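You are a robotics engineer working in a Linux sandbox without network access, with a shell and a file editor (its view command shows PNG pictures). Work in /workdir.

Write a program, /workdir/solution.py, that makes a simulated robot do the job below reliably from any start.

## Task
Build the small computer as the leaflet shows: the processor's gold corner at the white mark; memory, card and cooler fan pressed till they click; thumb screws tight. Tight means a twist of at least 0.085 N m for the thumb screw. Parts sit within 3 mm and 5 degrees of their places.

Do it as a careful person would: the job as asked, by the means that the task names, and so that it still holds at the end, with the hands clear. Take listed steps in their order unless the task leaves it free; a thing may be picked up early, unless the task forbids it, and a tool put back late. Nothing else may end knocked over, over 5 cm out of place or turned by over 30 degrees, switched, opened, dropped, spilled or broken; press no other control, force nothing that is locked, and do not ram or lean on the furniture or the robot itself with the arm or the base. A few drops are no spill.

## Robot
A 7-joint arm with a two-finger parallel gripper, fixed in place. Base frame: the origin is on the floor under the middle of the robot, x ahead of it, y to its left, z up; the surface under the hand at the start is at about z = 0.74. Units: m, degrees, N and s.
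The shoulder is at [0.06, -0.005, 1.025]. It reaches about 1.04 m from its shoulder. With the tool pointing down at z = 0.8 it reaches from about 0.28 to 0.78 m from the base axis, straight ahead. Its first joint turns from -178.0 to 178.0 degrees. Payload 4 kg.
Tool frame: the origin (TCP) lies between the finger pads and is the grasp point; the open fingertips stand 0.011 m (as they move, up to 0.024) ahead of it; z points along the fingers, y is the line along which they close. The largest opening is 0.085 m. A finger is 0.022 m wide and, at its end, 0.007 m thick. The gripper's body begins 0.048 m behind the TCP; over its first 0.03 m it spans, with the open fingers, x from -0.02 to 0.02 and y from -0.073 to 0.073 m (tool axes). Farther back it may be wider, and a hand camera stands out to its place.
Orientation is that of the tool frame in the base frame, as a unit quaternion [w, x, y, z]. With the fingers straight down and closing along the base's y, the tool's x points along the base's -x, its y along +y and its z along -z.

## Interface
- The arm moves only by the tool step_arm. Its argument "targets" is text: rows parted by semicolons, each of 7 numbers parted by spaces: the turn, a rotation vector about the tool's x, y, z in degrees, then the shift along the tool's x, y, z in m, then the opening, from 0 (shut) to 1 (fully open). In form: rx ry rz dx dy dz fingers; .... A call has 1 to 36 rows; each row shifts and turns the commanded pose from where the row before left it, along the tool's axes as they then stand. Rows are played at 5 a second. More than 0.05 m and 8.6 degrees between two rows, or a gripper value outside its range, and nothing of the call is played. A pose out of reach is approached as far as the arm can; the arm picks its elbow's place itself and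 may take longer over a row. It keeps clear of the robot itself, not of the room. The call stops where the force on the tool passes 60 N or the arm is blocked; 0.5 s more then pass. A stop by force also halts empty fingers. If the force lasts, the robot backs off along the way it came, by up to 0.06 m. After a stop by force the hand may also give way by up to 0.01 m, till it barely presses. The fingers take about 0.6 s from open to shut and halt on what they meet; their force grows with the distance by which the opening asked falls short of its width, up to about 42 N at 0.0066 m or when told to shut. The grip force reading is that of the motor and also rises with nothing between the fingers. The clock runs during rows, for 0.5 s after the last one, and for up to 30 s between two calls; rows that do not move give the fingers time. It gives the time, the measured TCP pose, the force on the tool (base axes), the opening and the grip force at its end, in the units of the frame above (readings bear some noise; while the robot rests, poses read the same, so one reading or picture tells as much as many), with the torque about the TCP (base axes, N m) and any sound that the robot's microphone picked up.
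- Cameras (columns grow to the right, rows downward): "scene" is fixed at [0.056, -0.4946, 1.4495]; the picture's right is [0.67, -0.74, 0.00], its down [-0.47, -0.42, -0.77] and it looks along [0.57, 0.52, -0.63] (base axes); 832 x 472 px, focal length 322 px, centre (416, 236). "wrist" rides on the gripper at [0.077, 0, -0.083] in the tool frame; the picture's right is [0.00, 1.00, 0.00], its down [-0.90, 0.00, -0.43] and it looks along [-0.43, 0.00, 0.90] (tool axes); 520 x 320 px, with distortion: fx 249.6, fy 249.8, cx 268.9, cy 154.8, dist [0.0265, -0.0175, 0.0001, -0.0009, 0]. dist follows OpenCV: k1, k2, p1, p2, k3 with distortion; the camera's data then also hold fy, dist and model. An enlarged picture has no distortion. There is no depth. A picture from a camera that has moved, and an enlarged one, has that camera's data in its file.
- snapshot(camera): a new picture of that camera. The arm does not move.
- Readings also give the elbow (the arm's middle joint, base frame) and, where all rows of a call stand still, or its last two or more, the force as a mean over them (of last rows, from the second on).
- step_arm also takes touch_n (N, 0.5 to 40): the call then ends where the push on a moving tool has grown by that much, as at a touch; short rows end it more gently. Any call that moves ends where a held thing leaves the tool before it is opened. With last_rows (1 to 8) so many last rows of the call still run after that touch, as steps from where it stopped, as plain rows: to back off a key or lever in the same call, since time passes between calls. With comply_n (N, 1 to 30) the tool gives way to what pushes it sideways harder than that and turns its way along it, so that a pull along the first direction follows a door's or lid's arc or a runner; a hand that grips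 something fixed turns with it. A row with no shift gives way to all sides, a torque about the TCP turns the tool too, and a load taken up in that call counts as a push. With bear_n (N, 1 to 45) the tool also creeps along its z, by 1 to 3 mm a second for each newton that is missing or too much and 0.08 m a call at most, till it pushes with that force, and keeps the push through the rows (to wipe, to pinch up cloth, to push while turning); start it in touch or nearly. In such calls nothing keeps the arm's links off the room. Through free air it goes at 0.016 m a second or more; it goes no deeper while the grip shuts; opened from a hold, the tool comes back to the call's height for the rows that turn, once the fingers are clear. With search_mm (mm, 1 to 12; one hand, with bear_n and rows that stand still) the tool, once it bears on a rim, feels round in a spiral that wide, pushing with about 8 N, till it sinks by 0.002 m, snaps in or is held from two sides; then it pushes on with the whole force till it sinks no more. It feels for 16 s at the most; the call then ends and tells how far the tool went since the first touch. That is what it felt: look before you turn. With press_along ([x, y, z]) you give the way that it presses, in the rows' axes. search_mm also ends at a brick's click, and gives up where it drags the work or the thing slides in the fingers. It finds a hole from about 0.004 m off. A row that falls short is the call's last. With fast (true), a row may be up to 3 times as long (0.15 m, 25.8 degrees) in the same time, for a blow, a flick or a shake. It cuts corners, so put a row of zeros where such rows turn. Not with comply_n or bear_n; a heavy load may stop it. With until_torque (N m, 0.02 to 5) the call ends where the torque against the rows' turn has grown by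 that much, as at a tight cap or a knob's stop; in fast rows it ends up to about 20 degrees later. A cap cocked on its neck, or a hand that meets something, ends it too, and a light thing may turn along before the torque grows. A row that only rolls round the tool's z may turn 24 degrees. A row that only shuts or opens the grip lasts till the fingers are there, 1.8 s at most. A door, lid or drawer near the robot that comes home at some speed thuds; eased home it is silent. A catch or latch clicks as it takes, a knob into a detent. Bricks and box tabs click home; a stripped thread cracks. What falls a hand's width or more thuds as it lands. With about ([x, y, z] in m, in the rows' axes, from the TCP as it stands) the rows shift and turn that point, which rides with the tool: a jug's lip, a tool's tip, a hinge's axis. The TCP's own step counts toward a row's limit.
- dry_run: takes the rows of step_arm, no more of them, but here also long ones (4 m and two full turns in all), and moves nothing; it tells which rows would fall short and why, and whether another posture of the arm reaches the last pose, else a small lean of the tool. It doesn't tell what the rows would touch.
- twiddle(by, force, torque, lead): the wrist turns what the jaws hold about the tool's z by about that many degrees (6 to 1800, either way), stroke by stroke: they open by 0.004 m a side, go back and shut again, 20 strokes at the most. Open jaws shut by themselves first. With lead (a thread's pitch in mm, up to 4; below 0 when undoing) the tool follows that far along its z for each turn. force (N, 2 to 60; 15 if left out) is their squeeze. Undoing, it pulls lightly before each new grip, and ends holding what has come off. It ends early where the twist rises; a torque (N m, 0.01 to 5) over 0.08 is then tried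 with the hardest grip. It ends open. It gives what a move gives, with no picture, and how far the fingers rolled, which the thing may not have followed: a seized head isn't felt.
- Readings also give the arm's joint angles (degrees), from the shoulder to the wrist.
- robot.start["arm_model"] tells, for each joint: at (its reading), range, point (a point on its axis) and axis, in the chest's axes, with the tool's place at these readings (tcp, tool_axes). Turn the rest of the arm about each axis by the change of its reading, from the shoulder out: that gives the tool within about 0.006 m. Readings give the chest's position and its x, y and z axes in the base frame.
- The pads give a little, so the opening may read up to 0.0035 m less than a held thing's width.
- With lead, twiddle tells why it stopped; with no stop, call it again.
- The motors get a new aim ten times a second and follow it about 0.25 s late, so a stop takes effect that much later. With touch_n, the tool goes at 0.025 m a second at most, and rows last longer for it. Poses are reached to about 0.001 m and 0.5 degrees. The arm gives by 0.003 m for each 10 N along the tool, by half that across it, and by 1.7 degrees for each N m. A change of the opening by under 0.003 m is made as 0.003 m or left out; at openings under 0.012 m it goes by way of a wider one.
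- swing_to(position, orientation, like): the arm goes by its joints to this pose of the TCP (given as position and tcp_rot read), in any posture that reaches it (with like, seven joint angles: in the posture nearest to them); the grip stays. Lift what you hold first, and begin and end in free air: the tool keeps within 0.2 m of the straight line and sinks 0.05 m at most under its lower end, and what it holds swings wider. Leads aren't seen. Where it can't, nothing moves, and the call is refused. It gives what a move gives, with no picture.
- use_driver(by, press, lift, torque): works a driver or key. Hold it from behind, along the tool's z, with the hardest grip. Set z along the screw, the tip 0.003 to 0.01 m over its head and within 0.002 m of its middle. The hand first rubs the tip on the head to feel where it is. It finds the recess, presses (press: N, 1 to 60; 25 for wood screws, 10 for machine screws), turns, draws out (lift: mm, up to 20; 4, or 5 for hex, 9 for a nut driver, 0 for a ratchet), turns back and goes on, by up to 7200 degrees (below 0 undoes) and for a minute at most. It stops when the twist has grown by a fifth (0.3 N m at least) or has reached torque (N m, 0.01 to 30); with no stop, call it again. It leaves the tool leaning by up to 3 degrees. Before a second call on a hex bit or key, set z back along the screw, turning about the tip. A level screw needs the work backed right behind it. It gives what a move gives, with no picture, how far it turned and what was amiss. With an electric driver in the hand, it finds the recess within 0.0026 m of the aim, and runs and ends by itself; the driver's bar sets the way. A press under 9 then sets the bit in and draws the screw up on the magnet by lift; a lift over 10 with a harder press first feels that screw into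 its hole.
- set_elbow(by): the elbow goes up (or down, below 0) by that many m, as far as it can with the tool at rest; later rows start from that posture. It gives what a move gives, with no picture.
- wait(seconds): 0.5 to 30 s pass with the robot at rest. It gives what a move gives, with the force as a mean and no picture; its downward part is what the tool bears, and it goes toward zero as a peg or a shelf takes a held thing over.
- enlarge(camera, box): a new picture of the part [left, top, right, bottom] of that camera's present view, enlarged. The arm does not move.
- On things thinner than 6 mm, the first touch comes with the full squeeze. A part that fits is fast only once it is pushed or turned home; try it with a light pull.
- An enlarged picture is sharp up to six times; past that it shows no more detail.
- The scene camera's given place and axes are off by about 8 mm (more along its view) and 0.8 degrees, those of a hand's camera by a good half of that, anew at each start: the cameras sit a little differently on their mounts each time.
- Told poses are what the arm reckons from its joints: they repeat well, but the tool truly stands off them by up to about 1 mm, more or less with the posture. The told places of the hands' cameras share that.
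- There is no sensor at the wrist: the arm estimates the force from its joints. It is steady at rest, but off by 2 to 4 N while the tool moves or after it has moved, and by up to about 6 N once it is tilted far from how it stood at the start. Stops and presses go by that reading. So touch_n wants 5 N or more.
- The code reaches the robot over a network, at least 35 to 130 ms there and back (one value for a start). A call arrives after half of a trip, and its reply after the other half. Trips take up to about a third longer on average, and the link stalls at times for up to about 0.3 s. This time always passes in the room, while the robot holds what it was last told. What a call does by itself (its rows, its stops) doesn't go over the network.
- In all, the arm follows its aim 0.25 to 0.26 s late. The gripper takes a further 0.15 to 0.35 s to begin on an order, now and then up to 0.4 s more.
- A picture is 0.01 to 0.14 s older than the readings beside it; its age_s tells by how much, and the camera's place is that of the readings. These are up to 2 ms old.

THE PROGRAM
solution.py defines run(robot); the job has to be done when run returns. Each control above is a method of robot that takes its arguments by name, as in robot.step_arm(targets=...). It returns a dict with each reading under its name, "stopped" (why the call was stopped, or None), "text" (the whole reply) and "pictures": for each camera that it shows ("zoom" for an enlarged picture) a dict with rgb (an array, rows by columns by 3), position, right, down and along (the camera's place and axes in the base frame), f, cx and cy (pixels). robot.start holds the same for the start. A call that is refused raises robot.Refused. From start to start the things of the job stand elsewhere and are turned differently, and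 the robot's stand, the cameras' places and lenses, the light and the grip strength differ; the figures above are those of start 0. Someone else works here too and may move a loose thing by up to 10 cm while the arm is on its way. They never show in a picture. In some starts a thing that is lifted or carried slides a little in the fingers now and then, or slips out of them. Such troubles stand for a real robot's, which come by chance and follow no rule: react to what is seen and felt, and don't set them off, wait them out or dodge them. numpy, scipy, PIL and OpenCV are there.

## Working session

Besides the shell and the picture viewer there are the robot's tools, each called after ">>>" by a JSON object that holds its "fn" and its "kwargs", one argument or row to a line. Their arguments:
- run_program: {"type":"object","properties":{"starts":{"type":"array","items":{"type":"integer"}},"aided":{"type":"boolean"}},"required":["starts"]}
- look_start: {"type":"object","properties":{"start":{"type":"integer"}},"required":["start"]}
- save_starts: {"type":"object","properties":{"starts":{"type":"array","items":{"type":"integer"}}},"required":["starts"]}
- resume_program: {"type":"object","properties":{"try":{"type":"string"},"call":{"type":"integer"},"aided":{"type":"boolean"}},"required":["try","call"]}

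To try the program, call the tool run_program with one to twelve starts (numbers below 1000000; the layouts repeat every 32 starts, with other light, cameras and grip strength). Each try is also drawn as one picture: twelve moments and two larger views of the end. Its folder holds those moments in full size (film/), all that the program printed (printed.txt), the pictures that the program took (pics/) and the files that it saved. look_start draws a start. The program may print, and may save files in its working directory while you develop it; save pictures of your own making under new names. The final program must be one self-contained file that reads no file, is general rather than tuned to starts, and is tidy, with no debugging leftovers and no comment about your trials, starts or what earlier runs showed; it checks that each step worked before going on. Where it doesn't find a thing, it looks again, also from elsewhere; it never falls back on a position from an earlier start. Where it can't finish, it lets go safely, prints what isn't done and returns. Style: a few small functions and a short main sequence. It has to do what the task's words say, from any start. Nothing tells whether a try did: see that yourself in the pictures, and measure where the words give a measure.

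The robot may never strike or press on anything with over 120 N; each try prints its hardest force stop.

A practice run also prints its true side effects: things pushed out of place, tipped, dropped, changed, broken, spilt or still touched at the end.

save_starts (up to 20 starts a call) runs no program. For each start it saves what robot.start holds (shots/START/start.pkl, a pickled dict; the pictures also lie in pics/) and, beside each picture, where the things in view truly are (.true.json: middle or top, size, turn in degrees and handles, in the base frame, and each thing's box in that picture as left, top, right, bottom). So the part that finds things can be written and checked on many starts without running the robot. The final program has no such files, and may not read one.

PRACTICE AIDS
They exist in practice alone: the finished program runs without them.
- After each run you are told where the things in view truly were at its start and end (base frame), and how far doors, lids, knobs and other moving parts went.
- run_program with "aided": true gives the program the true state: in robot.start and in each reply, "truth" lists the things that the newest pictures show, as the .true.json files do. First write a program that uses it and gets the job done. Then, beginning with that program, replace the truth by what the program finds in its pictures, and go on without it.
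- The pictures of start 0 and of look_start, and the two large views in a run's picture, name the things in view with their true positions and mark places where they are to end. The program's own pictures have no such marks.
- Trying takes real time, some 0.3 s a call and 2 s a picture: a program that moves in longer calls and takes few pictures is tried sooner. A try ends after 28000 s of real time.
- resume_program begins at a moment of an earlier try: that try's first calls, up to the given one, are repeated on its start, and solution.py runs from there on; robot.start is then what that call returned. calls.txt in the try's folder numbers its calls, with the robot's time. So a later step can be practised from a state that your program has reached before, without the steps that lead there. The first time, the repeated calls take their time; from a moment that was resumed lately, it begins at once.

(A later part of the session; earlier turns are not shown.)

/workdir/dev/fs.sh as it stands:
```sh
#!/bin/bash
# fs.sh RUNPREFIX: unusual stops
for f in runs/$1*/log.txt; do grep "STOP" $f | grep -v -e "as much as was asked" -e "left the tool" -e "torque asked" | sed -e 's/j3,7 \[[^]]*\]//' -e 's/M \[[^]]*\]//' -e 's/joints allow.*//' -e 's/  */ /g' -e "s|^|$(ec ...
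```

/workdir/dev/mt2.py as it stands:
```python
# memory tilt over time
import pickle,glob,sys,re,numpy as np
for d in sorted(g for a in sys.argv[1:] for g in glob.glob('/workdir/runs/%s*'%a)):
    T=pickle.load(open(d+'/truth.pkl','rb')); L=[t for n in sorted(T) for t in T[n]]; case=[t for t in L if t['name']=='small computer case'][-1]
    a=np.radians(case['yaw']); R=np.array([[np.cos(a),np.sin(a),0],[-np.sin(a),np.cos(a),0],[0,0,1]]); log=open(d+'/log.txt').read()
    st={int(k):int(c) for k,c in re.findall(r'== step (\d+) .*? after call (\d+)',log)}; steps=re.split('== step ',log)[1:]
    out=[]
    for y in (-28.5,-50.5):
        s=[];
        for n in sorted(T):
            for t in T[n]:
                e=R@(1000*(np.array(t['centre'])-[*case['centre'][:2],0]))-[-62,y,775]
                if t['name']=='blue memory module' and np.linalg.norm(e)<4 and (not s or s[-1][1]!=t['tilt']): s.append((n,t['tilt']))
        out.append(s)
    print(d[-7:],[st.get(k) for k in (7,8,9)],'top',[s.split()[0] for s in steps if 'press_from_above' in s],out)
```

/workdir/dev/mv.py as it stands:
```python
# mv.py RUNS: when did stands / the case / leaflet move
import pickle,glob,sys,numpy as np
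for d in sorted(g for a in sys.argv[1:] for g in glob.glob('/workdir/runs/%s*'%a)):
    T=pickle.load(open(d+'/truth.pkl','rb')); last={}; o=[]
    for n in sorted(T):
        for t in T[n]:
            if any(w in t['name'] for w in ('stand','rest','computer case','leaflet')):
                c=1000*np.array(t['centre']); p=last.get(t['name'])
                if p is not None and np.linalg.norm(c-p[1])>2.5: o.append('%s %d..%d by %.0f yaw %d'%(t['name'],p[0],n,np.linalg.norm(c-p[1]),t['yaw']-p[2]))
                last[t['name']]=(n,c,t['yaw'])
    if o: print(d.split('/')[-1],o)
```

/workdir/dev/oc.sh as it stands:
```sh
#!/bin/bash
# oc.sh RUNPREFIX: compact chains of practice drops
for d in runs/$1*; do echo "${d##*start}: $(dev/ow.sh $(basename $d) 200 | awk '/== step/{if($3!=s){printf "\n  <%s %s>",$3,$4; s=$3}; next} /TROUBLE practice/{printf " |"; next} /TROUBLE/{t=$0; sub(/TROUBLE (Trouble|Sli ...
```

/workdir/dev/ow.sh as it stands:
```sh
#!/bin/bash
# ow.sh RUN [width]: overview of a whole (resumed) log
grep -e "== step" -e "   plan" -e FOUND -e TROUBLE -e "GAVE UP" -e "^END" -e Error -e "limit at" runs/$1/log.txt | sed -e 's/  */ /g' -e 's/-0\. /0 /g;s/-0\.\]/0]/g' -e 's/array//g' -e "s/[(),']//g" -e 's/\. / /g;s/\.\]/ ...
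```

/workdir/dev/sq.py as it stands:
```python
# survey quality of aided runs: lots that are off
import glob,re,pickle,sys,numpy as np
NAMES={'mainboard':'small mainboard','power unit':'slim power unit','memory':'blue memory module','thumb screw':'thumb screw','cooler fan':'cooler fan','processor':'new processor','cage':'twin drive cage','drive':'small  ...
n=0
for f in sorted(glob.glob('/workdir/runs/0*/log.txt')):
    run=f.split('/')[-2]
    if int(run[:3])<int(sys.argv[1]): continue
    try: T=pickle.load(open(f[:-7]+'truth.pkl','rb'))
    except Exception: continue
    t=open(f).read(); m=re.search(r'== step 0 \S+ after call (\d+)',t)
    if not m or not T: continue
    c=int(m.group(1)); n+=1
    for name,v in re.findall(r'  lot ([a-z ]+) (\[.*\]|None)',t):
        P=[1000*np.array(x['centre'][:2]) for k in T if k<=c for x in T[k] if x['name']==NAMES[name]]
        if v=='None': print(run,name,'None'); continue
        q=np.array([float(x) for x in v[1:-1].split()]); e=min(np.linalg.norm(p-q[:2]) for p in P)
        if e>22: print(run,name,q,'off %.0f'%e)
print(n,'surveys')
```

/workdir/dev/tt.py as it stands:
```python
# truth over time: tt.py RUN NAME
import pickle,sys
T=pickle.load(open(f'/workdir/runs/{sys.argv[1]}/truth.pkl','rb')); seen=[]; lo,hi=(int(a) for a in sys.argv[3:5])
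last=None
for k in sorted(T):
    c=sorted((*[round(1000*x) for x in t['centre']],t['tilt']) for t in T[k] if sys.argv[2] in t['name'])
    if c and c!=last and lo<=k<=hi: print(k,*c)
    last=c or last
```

>>> {"fn": "run_program", "kwargs": {
  "starts": [128,129,130,131,133,134,135,136,137,138,139,140],
  "aided": true
}}

```text
start 128: the program ran to its end; ended at 1756 s after 642 calls; force stops 0; side effects: none; picture: runs/048_start128/film.png
truly, at the start (base frame, m): small mainboard middle [0.582, 0.369, 0.768], turned -102.0 degrees; new processor middle [0.318, 0.219, 0.756], turned -98.0 degrees; small heatsink middle [0.412, 0.343, 0.757], turned 149.0 degrees; slim power unit middle [0.51, -0.156, 0.761], turned -93.0 degrees; twin drive cage middle [0.721, -0.215, 0.763], turned 124.0 degrees; small hard drive middle [0.644, -0.339, 0.78], turned -111.0 degrees; small hard drive middle [0.632, -0.371, 0.78], turned -111.0 degrees; white case fan middle [0.409, -0.421, 0.77], turned -38.0 degrees; thumb screw middle [0.32, 0.069, 0.763], turned -62.0 degrees; thumb screw middle [0.34, 0.032, 0.763], turned -62.0 degrees; thumb screw middle [0.359, -0.005, 0.763], turned -62.0 degrees; cooler fan middle [0.416, 0.493, 0.747], turned -117.0 degrees; blue memory module middle [0.364, -0.177, 0.76], turned -105.0 degrees; blue memory module middle [0.395, -0.185, 0.76], turned -105.0 degrees; network card middle [0.353, -0.086, 0.769], turned -90.0 degrees; memory stand middle [0.38, -0.181, 0.746], turned -105.0 degrees
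truly, at the end (base frame, m): small mainboard middle [0.529, 0.125, 0.77], turned -90.0 degrees; small heatsink middle [0.546, 0.111, 0.782], turned -90.0 degrees; slim power unit middle [0.542, -0.064, 0.769], turned -90.0 degrees; twin drive cage middle [0.541, 0.005, 0.779], turned -90.0 degrees; small hard drive middle [0.558, 0.017, 0.794], turned -90.0 degrees; small hard drive middle [0.558, -0.008, 0.794], turned -90.0 degrees; white case fan middle [0.439, 0.005, 0.778], turned -90.0 degrees; thumb screw middle [0.451, 0.202, 0.765], turned -82.0 degrees; thumb screw middle [0.572, 0.048, 0.765], turned -73.0 degrees; thumb screw middle [0.479, 0.004, 0.765], turned -76.0 degrees; cooler fan middle [0.546, 0.111, 0.801], turned 179.0 degrees; blue memory module middle [0.491, 0.119, 0.775], turned -90.0 degrees; blue memory module middle [0.469, 0.119, 0.775], turned -90.0 degrees; network card middle [0.567, 0.187, 0.784], turned -90.0 degrees; small computer case middle [0.519, 0.057, 0.775], turned -90.0 degrees; card stand middle [0.359, -0.079, 0.746], turned 0.0 degrees

start 129: the program ran to its end; ended at 1568 s after 587 calls; force stops 0; side effects: none; picture: runs/048_start129/film.png
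truly, at the start (base frame, m): small mainboard middle [0.169, 0.642, 0.768], turned -42.0 degrees; new processor middle [0.189, 0.369, 0.756], turned -20.0 degrees; small heatsink middle [0.118, 0.464, 0.757], turned 137.0 degrees; slim power unit middle [0.475, 0.024, 0.761], turned 41.0 degrees; twin drive cage middle [0.567, 0.265, 0.763], turned -22.0 degrees; small hard drive middle [0.693, 0.149, 0.78], turned -52.0 degrees; small hard drive middle [0.713, 0.122, 0.78], turned -52.0 degrees; white case fan middle [0.825, 0.222, 0.77], turned -140.0 degrees; thumb screw middle [0.248, 0.322, 0.763], turned -43.0 degrees; thumb screw middle [0.278, 0.294, 0.763], turned -43.0 degrees; thumb screw middle [0.309, 0.265, 0.763], turned -43.0 degrees; cooler fan middle [-0.022, 0.545, 0.747], turned -9.0 degrees; blue memory module middle [0.514, 0.108, 0.76], turned -61.0 degrees; blue memory module middle [0.542, 0.123, 0.76], turned -61.0 degrees; network card middle [0.386, 0.189, 0.769], turned -40.0 degrees; memory stand middle [0.528, 0.116, 0.746], turned -61.0 degrees
truly, at the end (base frame, m): small mainboard middle [0.356, 0.463, 0.77], turned -45.0 degrees; small heatsink middle [0.378, 0.466, 0.782], turned 135.0 degrees; slim power unit middle [0.498, 0.338, 0.769], turned -45.0 degrees; twin drive cage middle [0.45, 0.386, 0.779], turned -45.0 degrees; small hard drive middle [0.453, 0.406, 0.794], turned -45.0 degrees; small hard drive middle [0.47, 0.389, 0.794], turned -45.0 degrees; white case fan middle [0.378, 0.314, 0.778], turned -45.0 degrees; thumb screw middle [0.406, 0.342, 0.765], turned -59.0 degrees; thumb screw middle [0.441, 0.439, 0.765], turned -57.0 degrees; thumb screw middle [0.247, 0.462, 0.765], turned -35.0 degrees; cooler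 fan middle [0.378, 0.466, 0.801], turned -45.0 degrees; blue memory module middle [0.333, 0.432, 0.775], turned -45.0 degrees; blue memory module middle [0.318, 0.416, 0.775], turned -45.0 degrees; network card middle [0.339, 0.533, 0.784], turned -46.0 degrees; small computer case middle [0.397, 0.407, 0.775], turned -45.0 degrees; leaflet middle [0.62, 0.504, 0.873], turned -46.0 degrees

start 130: the program ran to its end; ended at 1542 s after 573 calls; force stops 0; side effects: none; picture: runs/048_start130/film.png
truly, at the start (base frame, m): small mainboard middle [0.312, 0.593, 0.768], turned -45.0 degrees; new processor middle [0.205, 0.314, 0.756], turned -52.0 degrees; small heatsink middle [0.249, 0.429, 0.757], turned -139.0 degrees; slim power unit middle [0.823, 0.25, 0.761], turned -125.0 degrees; twin drive cage middle [0.701, -0.066, 0.763], turned 36.0 degrees; small hard drive middle [0.727, 0.201, 0.78], turned -76.0 degrees; small hard drive middle [0.735, 0.168, 0.78], turned -76.0 degrees; white case fan middle [0.727, 0.061, 0.77], turned -122.0 degrees; thumb screw middle [0.326, 0.277, 0.763], turned -42.0 degrees; thumb screw middle [0.357, 0.249, 0.763], turned -42.0 degrees; thumb screw middle [0.388, 0.221, 0.763], turned -42.0 degrees; cooler fan middle [0.143, 0.527, 0.747], turned 69.0 degrees; blue memory module middle [0.565, 0.09, 0.76], turned -52.0 degrees; blue memory module middle [0.59, 0.11, 0.76], turned -52.0 degrees; network card middle [0.455, 0.08, 0.769], turned -53.0 degrees; screw stand middle [0.357, 0.249, 0.748], turned -42.0 degrees
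truly, at the end (base frame, m): small mainboard middle [0.427, 0.391, 0.77], turned -45.0 degrees; small heatsink middle [0.451, 0.394, 0.782], turned -45.0 degrees; slim power unit middle [0.569, 0.266, 0.769], turned -45.0 degrees; twin drive cage middle [0.521, 0.315, 0.779], turned -45.0 degrees; small hard drive middle [0.542, 0.317, 0.794], turned -45.0 degrees; small hard drive middle [0.525, 0.336, 0.794], turned -45.0 degrees; white case fan middle [0.449, 0.243, 0.778], turned -45.0 degrees; thumb screw middle [0.318, 0.391, 0.765], turned -65.0 degrees; thumb screw middle [0.512, 0.368, 0.765], turned -54.0 degrees; thumb screw middle [0.478, 0.271, 0.765], turned -63.0 degrees; cooler fan middle [0.451, 0.394, 0.801], turned 45.0 degrees; blue memory module middle [0.405, 0.36, 0.775], turned -45.0 degrees; blue memory module middle [0.389, 0.344, 0.775], turned -45.0 degrees; network card middle [0.41, 0.462, 0.784], turned -45.0 degrees; small computer case middle [0.468, 0.336, 0.775], turned -45.0 degrees; screw stand middle [0.357, 0.249, 0.748], turned -42.0 degrees

start 131: the program ran to its end; ended at 1534 s after 549 calls; force stops 1, the hardest at 88 N; side effects: none; picture: runs/048_start131/film.png
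truly, at the start (base frame, m): small mainboard middle [0.254, 0.658, 0.768], turned -41.0 degrees; new processor middle [0.188, 0.381, 0.756], turned -25.0 degrees; small heatsink middle [0.165, 0.515, 0.757], turned 174.0 degrees; slim power unit middle [0.644, 0.361, 0.761], turned -134.0 degrees; twin drive cage middle [0.713, 0.221, 0.763], turned -59.0 degrees; small hard drive middle [0.796, 0.176, 0.78], turned -12.0 degrees; small hard drive middle [0.829, 0.169, 0.78], turned -12.0 degrees; white case fan middle [0.596, -0.063, 0.77], turned -47.0 degrees; thumb screw middle [0.307, 0.289, 0.763], turned -60.0 degrees; thumb screw middle [0.328, 0.253, 0.763], turned -60.0 degrees; thumb screw middle [0.349, 0.217, 0.763], turned -60.0 degrees; cooler fan middle [0.054, 0.664, 0.747], turned 8.0 degrees; blue memory module middle [0.529, 0.077, 0.76], turned -74.0 degrees; blue memory module middle [0.56, 0.086, 0.76], turned -74.0 degrees; network card middle [0.373, 0.144, 0.769], turned -33.0 degrees; processor rest middle [0.188, 0.381, 0.747], turned -25.0 degrees
truly, at the end (base frame, m): small mainboard middle [0.392, 0.427, 0.77], turned -45.0 degrees; small heatsink middle [0.415, 0.43, 0.782], turned -45.0 degrees; slim power unit middle [0.535, 0.302, 0.769], turned -45.0 degrees; twin drive cage middle [0.486, 0.351, 0.779], turned -45.0 degrees; small hard drive middle [0.489, 0.37, 0.794], turned -45.0 degrees; small hard drive middle [0.507, 0.354, 0.794], turned -45.0 degrees; white case fan middle [0.414, 0.278, 0.778], turned -45.0 degrees; thumb screw middle [0.442, 0.306, 0.765], turned -92.0 degrees; thumb screw middle [0.477, 0.404, 0.765], turned -18.0 degrees; thumb screw middle [0.283, 0.427, 0.765], turned -35.0 degrees;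 cooler fan middle [0.415, 0.43, 0.801], turned -45.0 degrees; blue memory module middle [0.369, 0.396, 0.775], turned -45.0 degrees; blue memory module middle [0.354, 0.38, 0.775], turned -45.0 degrees; network card middle [0.375, 0.497, 0.784], turned -45.0 degrees; small computer case middle [0.433, 0.372, 0.775], turned -45.0 degrees; screw stand middle [0.328, 0.253, 0.748], turned -60.0 degrees

start 133: the program ran to its end; ended at 1571 s after 590 calls; force stops 0; side effects: none; picture: runs/048_start133/film.png
truly, at the start (base frame, m): small mainboard middle [0.293, 0.6, 0.768], turned -49.0 degrees; new processor middle [0.24, 0.268, 0.756], turned -42.0 degrees; small heatsink middle [0.222, 0.447, 0.757], turned 114.0 degrees; slim power unit middle [0.621, 0.174, 0.761], turned -45.0 degrees; twin drive cage middle [0.674, 0.114, 0.763], turned -35.0 degrees; small hard drive middle [0.749, 0.098, 0.78], turned -46.0 degrees; small hard drive middle [0.772, 0.074, 0.78], turned -46.0 degrees; white case fan middle [0.667, -0.09, 0.77], turned 133.0 degrees; thumb screw middle [0.332, 0.264, 0.763], turned -52.0 degrees; thumb screw middle [0.358, 0.231, 0.763], turned -52.0 degrees; thumb screw middle [0.384, 0.198, 0.763], turned -52.0 degrees; cooler fan middle [0.153, 0.519, 0.747], turned 158.0 degrees; blue memory module middle [0.514, 0.029, 0.76], turned -75.0 degrees; blue memory module middle [0.545, 0.037, 0.76], turned -75.0 degrees; network card middle [0.441, 0.126, 0.769], turned -47.0 degrees; memory stand middle [0.53, 0.033, 0.746], turned -75.0 degrees
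truly, at the end (base frame, m): small mainboard middle [0.426, 0.391, 0.77], turned -45.0 degrees; small heatsink middle [0.449, 0.393, 0.782], turned 135.0 degrees; slim power unit middle [0.569, 0.267, 0.769], turned -45.0 degrees; twin drive cage middle [0.521, 0.315, 0.779], turned -45.0 degrees; small hard drive middle [0.524, 0.336, 0.794], turned -45.0 degrees; small hard drive middle [0.541, 0.319, 0.794], turned -45.0 degrees; white case fan middle [0.449, 0.243, 0.778], turned -45.0 degrees; thumb screw middle [0.512, 0.368, 0.765], turned -57.0 degrees; thumb screw middle [0.318, 0.391, 0.765], turned -60.0 degrees; thumb screw middle [0.477, 0.271, 0.765], turned -57.0 degrees; cooler fan middle [0.449, 0.393, 0.801], turned 135.0 degrees; blue memory module middle [0.404, 0.36, 0.775], turned -45.0 degrees; blue memory module middle [0.388, 0.345, 0.775], turned -45.0 degrees; network card middle [0.41, 0.462, 0.784], turned -45.0 degrees; small computer case middle [0.468, 0.336, 0.775], turned -45.0 degrees; screw stand middle [0.358, 0.231, 0.748], turned -52.0 degrees

start 134: the program ran to its end; ended at 1971 s after 729 calls; force stops 1, the hardest at 60 N; side effects: none; picture: runs/048_start134/film.png
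truly, at the start (base frame, m): small mainboard middle [0.339, 0.532, 0.768], turned -53.0 degrees; new processor middle [0.288, 0.295, 0.756], turned -31.0 degrees; small heatsink middle [0.209, 0.414, 0.757], turned -51.0 degrees; slim power unit middle [0.67, 0.157, 0.761], turned -41.0 degrees; twin drive cage middle [0.84, 0.2, 0.763], turned 59.0 degrees; small hard drive middle [0.721, 0.052, 0.78], turned -51.0 degrees; small hard drive middle [0.742, 0.025, 0.78], turned -51.0 degrees; white case fan middle [0.679, -0.099, 0.77], turned -174.0 degrees; thumb screw middle [0.338, 0.222, 0.763], turned -32.0 degrees; thumb screw middle [0.373, 0.2, 0.763], turned -32.0 degrees; thumb screw middle [0.409, 0.177, 0.763], turned -32.0 degrees; cooler fan middle [0.142, 0.528, 0.747], turned 37.0 degrees; blue memory module middle [0.572, -0.019, 0.76], turned -76.0 degrees; blue memory module middle [0.603, -0.011, 0.76], turned -76.0 degrees; network card middle [0.457, 0.107, 0.769], turned -51.0 degrees; card stand middle [0.457, 0.116, 0.746], turned 39.0 degrees
truly, at the end (base frame, m): small mainboard middle [0.462, 0.355, 0.77], turned -45.0 degrees; small heatsink middle [0.485, 0.358, 0.782], turned 135.0 degrees; slim power unit middle [0.605, 0.231, 0.769], turned -45.0 degrees; twin drive cage middle [0.556, 0.279, 0.779], turned -45.0 degrees; small hard drive middle [0.559, 0.3, 0.794], turned -45.0 degrees; small hard drive middle [0.577, 0.283, 0.794], turned -45.0 degrees; white case fan middle [0.485, 0.207, 0.778], turned -45.0 degrees; thumb screw middle [0.352, 0.354, 0.765], turned -38.0 degrees; thumb screw middle [0.547, 0.332, 0.765], turned 4.0 degrees; thumb screw middle [0.513, 0.235, 0.765], turned -49.0 degrees; cooler fan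 middle [0.485, 0.358, 0.801], turned 46.0 degrees; blue memory module middle [0.439, 0.324, 0.775], turned -45.0 degrees; blue memory module middle [0.424, 0.308, 0.775], turned -45.0 degrees; network card middle [0.444, 0.425, 0.784], turned -45.0 degrees; small computer case middle [0.503, 0.3, 0.775], turned -45.0 degrees; card stand middle [0.457, 0.116, 0.746], turned 39.0 degrees

start 135: the program ran to its end; ended at 2099 s after 814 calls; force stops 1, the hardest at 60 N; side effects: none; picture: runs/048_start135/film.png
truly, at the start (base frame, m): small mainboard middle [0.289, 0.627, 0.768], turned -41.0 degrees; new processor middle [0.267, 0.325, 0.756], turned -59.0 degrees; small heatsink middle [0.262, 0.451, 0.757], turned 126.0 degrees; slim power unit middle [0.73, -0.054, 0.761], turned 173.0 degrees; twin drive cage middle [0.684, 0.193, 0.763], turned 115.0 degrees; small hard drive middle [0.821, 0.258, 0.78], turned -53.0 degrees; small hard drive middle [0.842, 0.231, 0.78], turned -53.0 degrees; white case fan middle [0.555, 0.016, 0.77], turned -29.0 degrees; thumb screw middle [0.353, 0.279, 0.763], turned -61.0 degrees; thumb screw middle [0.374, 0.243, 0.763], turned -61.0 degrees; thumb screw middle [0.394, 0.206, 0.763], turned -61.0 degrees; cooler fan middle [0.091, 0.518, 0.747], turned 79.0 degrees; blue memory module middle [0.59, 0.062, 0.76], turned -44.0 degrees; blue memory module middle [0.612, 0.085, 0.76], turned -44.0 degrees; network card middle [0.426, 0.15, 0.769], turned -43.0 degrees; processor rest middle [0.267, 0.325, 0.747], turned -59.0 degrees
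truly, at the end (base frame, m): small mainboard middle [0.462, 0.426, 0.77], turned -45.0 degrees; small heatsink middle [0.485, 0.429, 0.782], turned 135.0 degrees; slim power unit middle [0.604, 0.302, 0.769], turned -45.0 degrees; twin drive cage middle [0.556, 0.35, 0.779], turned -45.0 degrees; small hard drive middle [0.56, 0.371, 0.794], turned -45.0 degrees; small hard drive middle [0.576, 0.353, 0.794], turned -45.0 degrees; white case fan middle [0.485, 0.278, 0.778], turned -45.0 degrees; thumb screw middle [0.513, 0.306, 0.765], turned -58.0 degrees; thumb screw middle [0.548, 0.403, 0.765], turned -53.0 degrees; thumb screw middle [0.353, 0.427, 0.765], turned -70.0 degrees; cooler fan middle [0.485, 0.429, 0.801], turned 45.0 degrees; blue memory module middle [0.439, 0.396, 0.775], turned -45.0 degrees; blue memory module middle [0.424, 0.38, 0.775], turned -45.0 degrees; network card middle [0.445, 0.497, 0.784], turned -45.0 degrees; small computer case middle [0.504, 0.372, 0.775], turned -45.0 degrees; leaflet middle [0.677, 0.566, 0.873], turned -39.0 degrees

start 136: the program ran to its end; ended at 1598 s after 580 calls; force stops 0; side effects: none; picture: runs/048_start136/film.png
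truly, at the start (base frame, m): small mainboard middle [0.275, 0.62, 0.768], turned -33.0 degrees; new processor middle [0.324, 0.341, 0.756], turned -24.0 degrees; small heatsink middle [0.209, 0.422, 0.757], turned 13.0 degrees; slim power unit middle [0.689, 0.218, 0.761], turned -31.0 degrees; twin drive cage middle [0.845, 0.014, 0.763], turned 75.0 degrees; small hard drive middle [0.817, 0.196, 0.78], turned -55.0 degrees; small hard drive middle [0.836, 0.168, 0.78], turned -55.0 degrees; white case fan middle [0.727, 0.067, 0.77], turned 79.0 degrees; thumb screw middle [0.366, 0.235, 0.763], turned -44.0 degrees; thumb screw middle [0.396, 0.206, 0.763], turned -44.0 degrees; thumb screw middle [0.426, 0.177, 0.763], turned -44.0 degrees; cooler fan middle [0.149, 0.512, 0.747], turned -30.0 degrees; blue memory module middle [0.574, 0.049, 0.76], turned -41.0 degrees; blue memory module middle [0.595, 0.073, 0.76], turned -41.0 degrees; network card middle [0.491, 0.124, 0.769], turned -49.0 degrees; processor rest middle [0.324, 0.341, 0.747], turned -24.0 degrees
truly, at the end (base frame, m): small mainboard middle [0.462, 0.427, 0.77], turned -45.0 degrees; small heatsink middle [0.485, 0.43, 0.782], turned 135.0 degrees; slim power unit middle [0.605, 0.302, 0.769], turned -45.0 degrees; twin drive cage middle [0.556, 0.351, 0.779], turned -45.0 degrees; small hard drive middle [0.56, 0.371, 0.794], turned -45.0 degrees; small hard drive middle [0.577, 0.354, 0.794], turned -45.0 degrees; white case fan middle [0.484, 0.279, 0.778], turned -45.0 degrees; thumb screw middle [0.353, 0.427, 0.765], turned -73.0 degrees; thumb screw middle [0.548, 0.404, 0.765], turned -65.0 degrees; thumb screw middle [0.513, 0.306, 0.765], turned -35.0 degrees; cooler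 fan middle [0.485, 0.43, 0.801], turned -45.0 degrees; blue memory module middle [0.439, 0.396, 0.775], turned -45.0 degrees; blue memory module middle [0.424, 0.381, 0.775], turned -45.0 degrees; network card middle [0.446, 0.498, 0.784], turned -46.0 degrees; small computer case middle [0.504, 0.372, 0.775], turned -45.0 degrees; screw stand middle [0.396, 0.206, 0.748], turned -44.0 degrees

start 137: the program ran to its end; ended at 1714 s after 643 calls; force stops 0; side effects: none; picture: runs/048_start137/film.png
truly, at the start (base frame, m): small mainboard middle [0.214, 0.666, 0.768], turned -43.0 degrees; new processor middle [0.209, 0.368, 0.756], turned -47.0 degrees; small heatsink middle [0.146, 0.527, 0.757], turned 49.0 degrees; slim power unit middle [0.693, 0.019, 0.761], turned -78.0 degrees; twin drive cage middle [0.67, 0.343, 0.763], turned -17.0 degrees; small hard drive middle [0.716, 0.215, 0.78], turned -43.0 degrees; small hard drive middle [0.741, 0.191, 0.78], turned -43.0 degrees; white case fan middle [0.798, 0.148, 0.77], turned -92.0 degrees; thumb screw middle [0.301, 0.365, 0.763], turned -57.0 degrees; thumb screw middle [0.323, 0.33, 0.763], turned -57.0 degrees; thumb screw middle [0.346, 0.295, 0.763], turned -57.0 degrees; cooler fan middle [0.046, 0.701, 0.747], turned -31.0 degrees; blue memory module middle [0.571, 0.198, 0.76], turned -8.0 degrees; blue memory module middle [0.576, 0.23, 0.76], turned -8.0 degrees; network card middle [0.409, 0.222, 0.769], turned -32.0 degrees; processor rest middle [0.209, 0.368, 0.747], turned -47.0 degrees
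truly, at the end (base frame, m): small mainboard middle [0.392, 0.498, 0.77], turned -45.0 degrees; small heatsink middle [0.414, 0.501, 0.782], turned 135.0 degrees; slim power unit middle [0.535, 0.373, 0.769], turned -45.0 degrees; twin drive cage middle [0.485, 0.422, 0.779], turned -45.0 degrees; small hard drive middle [0.489, 0.442, 0.794], turned -45.0 degrees; small hard drive middle [0.505, 0.424, 0.794], turned -45.0 degrees; white case fan middle [0.414, 0.349, 0.778], turned -45.0 degrees; thumb screw middle [0.442, 0.377, 0.765], turned -90.0 degrees; thumb screw middle [0.477, 0.474, 0.765], turned -84.0 degrees; thumb screw middle [0.282, 0.498, 0.765], turned -35.0 degrees; cooler fan middle [0.414, 0.501, 0.801], turned -45.0 degrees; blue memory module middle [0.37, 0.467, 0.775], turned -45.0 degrees; blue memory module middle [0.353, 0.451, 0.775], turned -45.0 degrees; network card middle [0.375, 0.569, 0.784], turned -45.0 degrees; small computer case middle [0.433, 0.443, 0.775], turned -45.0 degrees; screw stand middle [0.324, 0.33, 0.748], turned -57.0 degrees

start 138: the program ran to its end; ended at 1609 s after 558 calls; force stops 0; side effects: none; picture: runs/048_start138/film.png
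truly, at the start (base frame, m): small mainboard middle [0.28, 0.742, 0.768], turned -36.0 degrees; new processor middle [0.189, 0.495, 0.756], turned -20.0 degrees; small heatsink middle [0.137, 0.612, 0.757], turned 137.0 degrees; slim power unit middle [0.607, 0.382, 0.761], turned -41.0 degrees; twin drive cage middle [0.765, 0.371, 0.763], turned 119.0 degrees; small hard drive middle [0.675, 0.251, 0.78], turned -33.0 degrees; small hard drive middle [0.704, 0.233, 0.78], turned -33.0 degrees; white case fan middle [0.753, 0.161, 0.77], turned -152.0 degrees; thumb screw middle [0.274, 0.455, 0.763], turned -44.0 degrees; thumb screw middle [0.304, 0.426, 0.763], turned -44.0 degrees; thumb screw middle [0.334, 0.397, 0.763], turned -44.0 degrees; cooler fan middle [0.045, 0.695, 0.747], turned 152.0 degrees; blue memory module middle [0.461, 0.213, 0.76], turned -76.0 degrees; blue memory module middle [0.492, 0.221, 0.76], turned -76.0 degrees; network card middle [0.38, 0.329, 0.769], turned -63.0 degrees; card stand middle [0.383, 0.338, 0.746], turned 27.0 degrees
truly, at the end (base frame, m): small mainboard middle [0.392, 0.568, 0.77], turned -45.0 degrees; small heatsink middle [0.414, 0.572, 0.782], turned 135.0 degrees; slim power unit middle [0.534, 0.444, 0.769], turned -45.0 degrees; twin drive cage middle [0.486, 0.492, 0.779], turned -45.0 degrees; small hard drive middle [0.489, 0.512, 0.794], turned -45.0 degrees; small hard drive middle [0.506, 0.495, 0.794], turned -45.0 degrees; white case fan middle [0.414, 0.42, 0.778], turned -45.0 degrees; thumb screw middle [0.442, 0.448, 0.765], turned -92.0 degrees; thumb screw middle [0.477, 0.545, 0.765], turned -58.0 degrees; thumb screw middle [0.283, 0.568, 0.765], turned -41.0 degrees; cooler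 fan middle [0.414, 0.572, 0.801], turned 135.0 degrees; blue memory module middle [0.369, 0.537, 0.775], turned -45.0 degrees; blue memory module middle [0.354, 0.522, 0.775], turned -45.0 degrees; network card middle [0.375, 0.639, 0.784], turned -45.0 degrees; small computer case middle [0.433, 0.513, 0.775], turned -45.0 degrees; card stand middle [0.382, 0.338, 0.746], turned 27.0 degrees

start 139: the program ran to its end; ended at 1553 s after 552 calls; force stops 0; side effects: none; picture: runs/048_start139/film.png
truly, at the start (base frame, m): small mainboard middle [0.643, 0.429, 0.768], turned -85.0 degrees; new processor middle [0.471, 0.298, 0.756], turned -64.0 degrees; small heatsink middle [0.48, 0.443, 0.757], turned 163.0 degrees; slim power unit middle [0.67, -0.052, 0.761], turned -85.0 degrees; twin drive cage middle [0.653, -0.162, 0.763], turned -90.0 degrees; small hard drive middle [0.712, -0.232, 0.78], turned -76.0 degrees; small hard drive middle [0.72, -0.265, 0.78], turned -76.0 degrees; white case fan middle [0.587, -0.286, 0.77], turned -94.0 degrees; thumb screw middle [0.46, 0.199, 0.763], turned -92.0 degrees; thumb screw middle [0.458, 0.158, 0.763], turned -92.0 degrees; thumb screw middle [0.457, 0.116, 0.763], turned -92.0 degrees; cooler fan middle [0.495, 0.528, 0.747], turned -89.0 degrees; blue memory module middle [0.462, -0.094, 0.76], turned -102.0 degrees; blue memory module middle [0.493, -0.101, 0.76], turned -102.0 degrees; network card middle [0.42, 0.046, 0.769], turned -128.0 degrees; memory stand middle [0.478, -0.098, 0.746], turned -102.0 degrees
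truly, at the end (base frame, m): small mainboard middle [0.628, 0.225, 0.77], turned -90.0 degrees; small heatsink middle [0.646, 0.211, 0.782], turned -90.0 degrees; slim power unit middle [0.641, 0.037, 0.769], turned -90.0 degrees; twin drive cage middle [0.641, 0.105, 0.779], turned -90.0 degrees; small hard drive middle [0.657, 0.117, 0.794], turned -90.0 degrees; small hard drive middle [0.657, 0.092, 0.794], turned -90.0 degrees; white case fan middle [0.539, 0.105, 0.778], turned -90.0 degrees; thumb screw middle [0.579, 0.104, 0.765], turned -135.0 degrees; thumb screw middle [0.672, 0.148, 0.765], turned 83.0 degrees; thumb screw middle [0.551, 0.302, 0.765], turned -116.0 degrees; cooler fan middle [0.646, 0.211, 0.801], turned 180.0 degrees; blue memory module middle [0.59, 0.219, 0.775], turned -90.0 degrees; blue memory module middle [0.568, 0.219, 0.775], turned -90.0 degrees; network card middle [0.666, 0.287, 0.784], turned -90.0 degrees; small computer case middle [0.619, 0.157, 0.775], turned -90.0 degrees; screw stand middle [0.458, 0.157, 0.748], turned -92.0 degrees

start 140: the program ran to its end; ended at 1778 s after 662 calls; force stops 1, the hardest at 60 N; side effects: none; picture: runs/048_start140/film.png
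truly, at the start (base frame, m): small mainboard middle [0.289, 0.697, 0.768], turned -47.0 degrees; new processor middle [0.227, 0.378, 0.756], turned -29.0 degrees; small heatsink middle [0.185, 0.51, 0.757], turned -164.0 degrees; slim power unit middle [0.631, 0.336, 0.761], turned -41.0 degrees; twin drive cage middle [0.633, 0.19, 0.763], turned -26.0 degrees; small hard drive middle [0.703, 0.147, 0.78], turned -52.0 degrees; small hard drive middle [0.724, 0.12, 0.78], turned -52.0 degrees; white case fan middle [0.82, 0.263, 0.77], turned 167.0 degrees; cooler fan middle [0.06, 0.564, 0.747], turned 78.0 degrees; blue memory module middle [0.481, 0.114, 0.76], turned -32.0 degrees; blue memory module middle [0.498, 0.141, 0.76], turned -32.0 degrees; network card middle [0.391, 0.212, 0.769], turned -61.0 degrees; memory stand middle [0.49, 0.128, 0.746], turned -32.0 degrees; drive stand middle [0.714, 0.134, 0.751], turned 38.0 degrees; card stand middle [0.393, 0.221, 0.746], turned 29.0 degrees; screw stand middle [0.331, 0.302, 0.748], turned -36.0 degrees
truly, at the end (base frame, m): small mainboard middle [0.392, 0.498, 0.77], turned -45.0 degrees; small heatsink middle [0.414, 0.501, 0.782], turned -45.0 degrees; slim power unit middle [0.534, 0.373, 0.769], turned -45.0 degrees; twin drive cage middle [0.485, 0.421, 0.779], turned -45.0 degrees; small hard drive middle [0.489, 0.441, 0.794], turned -45.0 degrees; small hard drive middle [0.506, 0.425, 0.794], turned -45.0 degrees; white case fan middle [0.414, 0.35, 0.778], turned -45.0 degrees; thumb screw middle [0.282, 0.498, 0.765], turned -34.0 degrees; thumb screw middle [0.477, 0.474, 0.765], turned -57.0 degrees; thumb screw middle [0.442, 0.377, 0.765], turned -58.0 degrees; cooler fan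 middle [0.414, 0.501, 0.801], turned 46.0 degrees; blue memory module middle [0.369, 0.467, 0.775], turned -45.0 degrees; blue memory module middle [0.354, 0.451, 0.775], turned -45.0 degrees; network card middle [0.375, 0.568, 0.784], turned -45.0 degrees; small computer case middle [0.433, 0.443, 0.775], turned -45.0 degrees; screw stand middle [0.331, 0.302, 0.748], turned -36.0 degrees
```

```bash
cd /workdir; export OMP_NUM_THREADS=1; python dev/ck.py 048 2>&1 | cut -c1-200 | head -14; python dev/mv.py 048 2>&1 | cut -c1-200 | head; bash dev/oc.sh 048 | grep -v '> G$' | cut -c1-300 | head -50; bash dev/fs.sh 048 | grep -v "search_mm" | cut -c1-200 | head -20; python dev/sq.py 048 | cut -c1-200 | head
```

```text
048_start128 OK worst 1.1 snaps ['5', '6', '7', '8'] tight ['1', '2', '11'] sounds set() slips 0
048_start129 OK worst 1.5 snaps ['5', '6', '7', '8'] tight ['1', '2', '11'] sounds set() slips 0
048_start130 OK worst 2.3 snaps ['5', '6', '7', '8'] tight ['1', '2', '11'] sounds set() slips 0
048_start131 OK worst 1.7 snaps ['5', '6', '7', '8'] tight ['1', '2', '11'] sounds set() slips 0
048_start133 OK worst 2.5 snaps ['5', '6', '7', '8'] tight ['1', '2', '11'] sounds set() slips 0
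048_start134 ['small hard drive [-1.2  2.3  0. ] yaw 0 tilt 0'] worst 2.6 snaps ['5', '6', '7', '8'] tight ['1', '2', '11'] sounds {'thud '} slips 3
048_start135 OK worst 1.3 snaps ['5', '6', '7', '8'] tight ['1', '2', '11'] sounds set() slips 1
048_start136 OK worst 1.5 snaps ['5', '6', '7', '8'] tight ['1', '2', '11'] sounds set() slips 0
048_start137 ['blue memory module [0.5 0.9 0. ] yaw 0 tilt 3'] worst 1.4 snaps ['5', '6', '7', '8'] tight ['1', '2', '11'] sounds set() slips 0
048_start138 OK worst 1.5 snaps ['5', '6', '7', '8'] tight ['1', '2', '11'] sounds set() slips 0
048_start139 OK worst 1.0 snaps ['5', '6', '7', '8'] tight ['1', '2', '11'] sounds set() slips 0
048_start140 OK worst 1.5 snaps ['5', '6', '7', '8'] tight ['1', '2', '11'] sounds set() slips 0
128:  G
129:  G
130:  G
131:  G
  <8 memory> G !FORCE c369!
133:  G
134:  G
  <4 heatsink> G [SLIP c217] f1:0 G
  <7 memory> G !FORCE c395!
  <10 cage> T f2:0 G [SLIP c527] f3:0 G
  <14 drive> G [SLIP c680] f4:0 G
135:  G
  <5 cooler> G [the fingers did not close on it c209] G
  <8 memory> G [SLIP c339] f1:90 S f2:97 S f3:90 G [it does not click c536] f4:12 G !FORCE c596!
  <10 cage> T f5:0 G
136:  G
  <10 cage> T f1:0 G
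137:  G
  <5 cooler> G [the fingers did not close on it c203] G
138:  G
  <10 cage> T f1:0 G
139:  G
140:  G
  <5 cooler> G [the fingers met something c207] G
  <6 card> G !FORCE c302! [it does not click c317] f1:9 G
131 c369 1027s shift<press<press_from_above 7 [352.5 379.9 815.3] F [0.0, -0.5, 3.0] w 0.0 g 35.5 STOP stopped in row 5: the force on the tool passed its limit at 88 N (the readings are from after the
134 c395 1098s shift<press<press_from_above 7 [439.6 322.8 815.7] F [-0.4, -1.5, -0.4] w 0.0 g 33.9 STOP stopped in row 4: the force on the tool passed its limit at 60 N (the readings are from after t
135 c596 1488s shift<press<press_from_above 7 [422.7 379.2 813.9] F [-0.5, 0.4, 2.3] w 0.0 g 29.0 STOP stopped in row 6: the force on the tool passed its limit at 60 N (the readings are from after the
140 c302 898s shift<press<press_from_above 7 [368.8 569.5 831.8] F [0.2, -3.4, 2.6] w 0.0 g 34.5 STOP stopped in row 2: the force on the tool passed its limit at 60 N (the readings are from after the 
140 c316 928s shift<press<press_from_above 7 [369.3 572.3 831.6] F [0.0, -3.2, 3.7] w 0.0 g 35.3 STOP stopped in row 7: the arm was blocked; the commanded pose is now the measured one mean force: [0.6
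12 surveys
```

```bash
cd /workdir && cat dev/cl.sh; bash dev/cl.sh 048_start140 272 318 170 | grep -v enlarge | head -90
```

```text
#!/bin/bash
# cl.sh RUN from to [width]: calls in a range
awk -v a=$2 -v b=$3 '/^  c[0-9]+ /{n=substr($1,2)+0} n>=a && n<=b' runs/$1/log.txt | sed -e 's/mean force: \[[^]]*\] *|* *//' -e 's/|* *stops so far.*//' -e 's/joints allow a turn about the tool.s z of: \[[^]]*\]//g' -e 's/j3,7 \[[^]]*\]//' -e 's/the force on the tool changed by as much as was asked.*/TOUCH/g' -e 's/| stopped in.*//' -e 's/ M \[[^]]*\]//' -e 's/ cpu [0-9.]*$//' -e "s/<install//g;s/<move_part//;s/<build_in//" -e 's/-0\. /0 /g;s/-0\.\]/0]/g' -e 's/  */ /g;s/,//g' -e "s/{'touch_n': \([0-9]*\)}/t\1/" | cut -c1-${4:-135}
 c275 842s go<move<align 4 [369.6 572.5 828.3] F [0.9 -2.4 1.0] w 1.1 g 35.2 
 c276 846s shift<lower<insert 13 t7 [369.9 572.9 819.2] F [1.3 -1.0 5.5] w 1.1 g 35.6 
depth [-0.16 0.11 1.14 0.01 -0.06 0.05]
 c277 848s shift<press<has_entered 6 [370.1 572.8 819.2] F [0.4 -1.7 9.4] w 1.1 g 35.7 
 p [ 0.23 -0.01 1.14] [0.41 0.8 8.65]
 c278 850s shift<press<has_entered 6 [369.9 572.8 819.1] F [0.3 -2.2 14.1] w 1.1 g 35.8 
 p [0.22 0.09 1.04] [-0.3 0.66 13.33]
 c279 852s shift<press<has_entered 7 [369.9 572.9 819.1] F [-0.6 -3.9 19.4] w 1.1 g 36.2 
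 p [0.31 0.14 1.04] [-2.1 0.61 18.71]
 c280 854s shift<press<has_entered 7 [369.7 572.9 819. ] F [-0.8 -4.1 24.6] w 1.1 g 35.3 
 p [0.38 0.33 0.94] [-2.45 0.54 23.62]
 c281 855s shift<press<has_entered 6 [369.7 572.6 819. ] F [-0.7 -3.4 27.0] w 1.1 g 34.9 
 p [0.44 0.23 0.94] [-1.65 0.95 26.24]
 c282 857s shift<press<has_entered 5 [369.7 572.6 819. ] F [-1.2 -4.3 29.7] w 1.1 g 35.5 
 p [0.44 0.23 0.94] [-2.47 1.02 28.9 ]
 c283 859s shift<press<has_entered 7 [369.9 573. 819.2] F [0.4 -1.2 6.1] w 1.1 g 35.6 
then [-0.18 0.28 1.14 0.12 -0.11 0.05]
 c284 861s shift<is_caught<has_entered 6 [370.5 572.4 819.3] F [-1.0 1.3 5.6] w 1.1 g 35.9 
 c285 863s shift<is_caught<has_entered 8 [369.4 573.6 819.4] F [1.1 -3.5 7.7] w 1.1 g 35.8 
 c286 865s shift<is_caught<has_entered 5 [369.8 573.1 819.4] F [-0.4 -0.8 7.0] w 1.1 g 35.8 
travel 1.63
 c287 867s grip<release 3 [369.7 572.9 819.2] F [0.1 -0.2 0.5] w 12.9 g 0.1 
 c288 869s go<release 8 [369.5 572. 840.1] F [0.3 -1.2 -3.2] w 12.9 g 0.1 
 c289 873s go<move<press_from_above 16 [369.9 572.1 862.1] F [-0.4 -2.1 0.2] w 0.0 g 34.3 
 c290 875s go<move<align 4 [369.3 572.5 840.3] F [0.7 -0.4 0.6] w 0.0 g 34.5 
 c291 878s shift<press_from_above 13 t6 [369.1 573.2 834.3] F [0.1 -2.2 1.5] w 0.0 g 34.8 STOP stopped in row 11: TOUCH
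top [ 0.99 0.01 -1.72 0.13 0.32 0.21]
 c292 879s shift<press<press_from_above 6 [369.4 571.8 834.1] F [0.8 -0.2 2.3] w 0.0 g 34.5 
 p [-0.77 0.12 1.52] [0.3 0.3 1.8]
 c293 881s shift<press<press_from_above 6 [369.1 572.6 833.8] F [-0.3 -0.7 5.2] w 0.0 g 32.5 
 p [-0.16 0.77 1.22] [-0.83 0.91 4.76]
 c294 883s shift<press<press_from_above 6 [369.9 572.6 833.8] F [-1.0 -1.5 9.8] w 0.0 g 32.6 
 p [0.27 0.12 1.22] [-1.64 1. 9.21]
 c295 885s shift<press<press_from_above 7 [369.2 572.9 833.4] F [-0.8 -2.3 12.9] w 0.0 g 33.0 
 p [0.25 0.84 0.82] [-2.17 0.54 12.24]
 c296 887s shift<press<press_from_above 7 [369.7 572.4 833.1] F [-2.1 -3.3 17.8] w 0.0 g 33.1 
 p [0.2 0.17 0.52] [-3.74 1.24 17.25]
 c297 889s shift<press<press_from_above 7 [368.3 571.7 832.3] F [-1.8 -4.4 22.9] w 0.0 g 32.5 
 p [-1.09 1.07 -0.28] [-4.62 0.48 22.12]
 c298 891s shift<press<press_from_above 7 [368.9 571.1 832.2] F [-3.1 -6.6 28.2] w 0.0 g 33.3 
 p [-1.33 0.26 -0.38] [-7.18 0.63 27.73]
 c299 893s shift<press<press_from_above 7 [369. 570.7 831.9] F [-3.5 -7.2 33.3] w 0.0 g 32.9 
 p [-1.48 -0.05 -0.68] [-8.01 0.64 32.77]
 c300 895s shift<press<press_from_above 7 [368.8 570.7 831.9] F [-3.1 -8.7 37.3] w 0.0 g 33.5 
 p [-1.52 0.08 -0.67] [-8.7 -0.38 36.67]
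 c301 898s shift<press<press_from_above 7 [368.7 570.6 831.9] F [-4.1 -10.6 43.0] w 0.0 g 32.5 
 p [-1.66 0.12 -0.67] [-11.16 -0.46 42.36]
 c302 898s shift<press<press_from_above 7 [368.8 569.5 831.8] F [0.2 -3.4 2.6] w 0.0 g 34.5 STOP stopped in row 2: the force on the tool passed its limit at 60 N (the rea
 p [-2.52 -0.54 -0.77] [-2.81 -0.82 2.04]
top [-1.39 -2.84 0.78 -1.32 0.42 0.25] False
 c303 901s shift<press_from_above 7 [368.6 569.9 856.1] F [0.5 0.4 -1.4] w 0.0 g 34.4 
 c304 902s go<move<align 4 [369.8 572.6 840.1] F [1.7 -0.4 -0.4] w 0.0 g 34.5 
 c305 905s shift<press_from_above 13 t6 [369.8 573.2 831.4] F [-0.3 -1.0 1.0] w 0.0 g 32.5 STOP stopped in row 12: TOUCH
top [ 0.49 0.5 1.18 0.13 -0.3 -0.15]
 c306 907s shift<press<press_from_above 6 [369.8 573.2 831.3] F [-0.8 -1.8 3.4] w 0.0 g 32.7 
 p [ 0.53 0.22 -1.28] [-1.94 1.59 3.59]
 c307 909s shift<press<press_from_above 6 [369.7 573.2 831.1] F [-0.2 -1.6 7.3] w 0.0 g 33.0 
 p [ 0.58 0.27 -1.48] [-1.45 1.26 7.42]
 c308 911s shift<press<press_from_above 6 [369.7 573.1 831. ] F [0.3 -1.3 10.8] w 0.0 g 32.5 
 p [ 0.55 0.18 -1.58] [-0.91 0.94 10.85]
 c309 913s shift<press<press_from_above 7 [369.6 573. 830.9] F [-0.5 -1.1 15.6] w 0.0 g 32.9 
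 p [ 0.56 0.24 -1.68] [-1.27 1.48 15.62]
 c310 915s shift<press<press_from_above 7 [369.7 572.7 831.1] F [-0.3 -2.2 20.5] w 0.0 g 32.8 
 p [ 0.45 -0.03 -1.48] [-1.98 0.87 20.58]
 c311 917s shift<press<press_from_above 7 [369.7 572.7 831.1] F [0.2 -2.7 25.3] w 0.0 g 32.5 
 p [ 0.56 -0.12 -1.48] [-2.3 0.4 25.45]
 c312 919s shift<press<press_from_above 7 [369.6 572.6 831. ] F [0.3 -3.3 29.8] w 0.0 g 32.6 
 p [ 0.48 -0.12 -1.57] [-2.73 -0.18 30. ]
 c313 921s shift<press<press_from_above 7 [369.5 572.6 831. ] F [0.1 -3.1 34.3] w 0.0 g 32.9 
 p [ 0.58 -0.02 -1.57] [-2.65 0.25 34.37]
 c314 923s shift<press<press_from_above 7 [369.5 572.5 830.9] F [0.0 -3.1 39.2] w 0.0 g 32.9 
 p [ 0.54 -0.06 -1.67] [-2.59 0.31 39.34]
 c315 925s shift<press<press_from_above 7 [369.4 572.4 830.9] F [1.2 -1.7 43.7] w 0.0 g 33.1 
 p [ 0.61 -0.1 -1.66] [-0.95 -0.23 43.79]
 c316 928s shift<press<press_from_above 7 [369.3 572.3 831.6] F [0.0 -3.2 3.7] w 0.0 g 35.3 STOP stopped in row 7: the arm was blocked; the commanded pose is now the meas
 p [ 0.57 -0.05 -0.96] [-1.54 0.16 48.79]
top [ 0.21 -0.5 0.98 -2.45 -0.23 -0.01] False
 c317 930s shift<press_from_above 7 [369.7 573. 855.4] F [0.9 -0.8 -2.5] w 0.0 g 34.6 
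TROUBLE Trouble('it does not click') call 317
 c318 931s grip<let_go 3 [369.7 572.9 855.3] F [0.9 -0.8 -2.5] w 12.9 g 0.1 
```

```bash
cd /workdir && python dev/tt.py 048_start140 "network card" 255 345 | cut -c1-150 | head -30; python dev/tt.py 048_start135 "cooler" 195 225 | cut -c1-150 | head; python dev/tt.py 048_start137 "cooler" 190 225 | cut -c1-150 | head;  python dev/tt.py 048_start140 "cooler" 195 225 | cut -c1-150 | head; python dev/mt2.py 048_start137 | cut -c1-250
```

```text
269 (391, 212, 794, 2)
270 (374, 569, 810, 0)
275 (375, 568, 794, 0)
276 (375, 569, 785, 0)
284 (375, 568, 785, 0)
285 (375, 569, 785, 1)
286 (375, 569, 785, 0)
287 (377, 568, 785, 6)
291 (377, 569, 785, 6)
292 (377, 568, 785, 6)
294 (377, 568, 785, 7)
295 (377, 569, 785, 6)
296 (377, 568, 785, 6)
297 (377, 568, 784, 5)
298 (377, 568, 784, 6)
302 (377, 567, 783, 6)
303 (378, 566, 783, 9)
313 (378, 566, 783, 10)
316 (378, 566, 783, 9)
206 (134, 446, 748, 0)
207 (137, 441, 747, 0)
199 (89, 638, 747, 0)
206 (102, 521, 747, 0)
tart137 [315, 369, 477] top ['5', '7', '8'] [[(356, 1), (362, 0), (404, 3)], [(411, 4), (412, 5), (464, 1), (465, 2), (470, 1), (521, 0)]]
```

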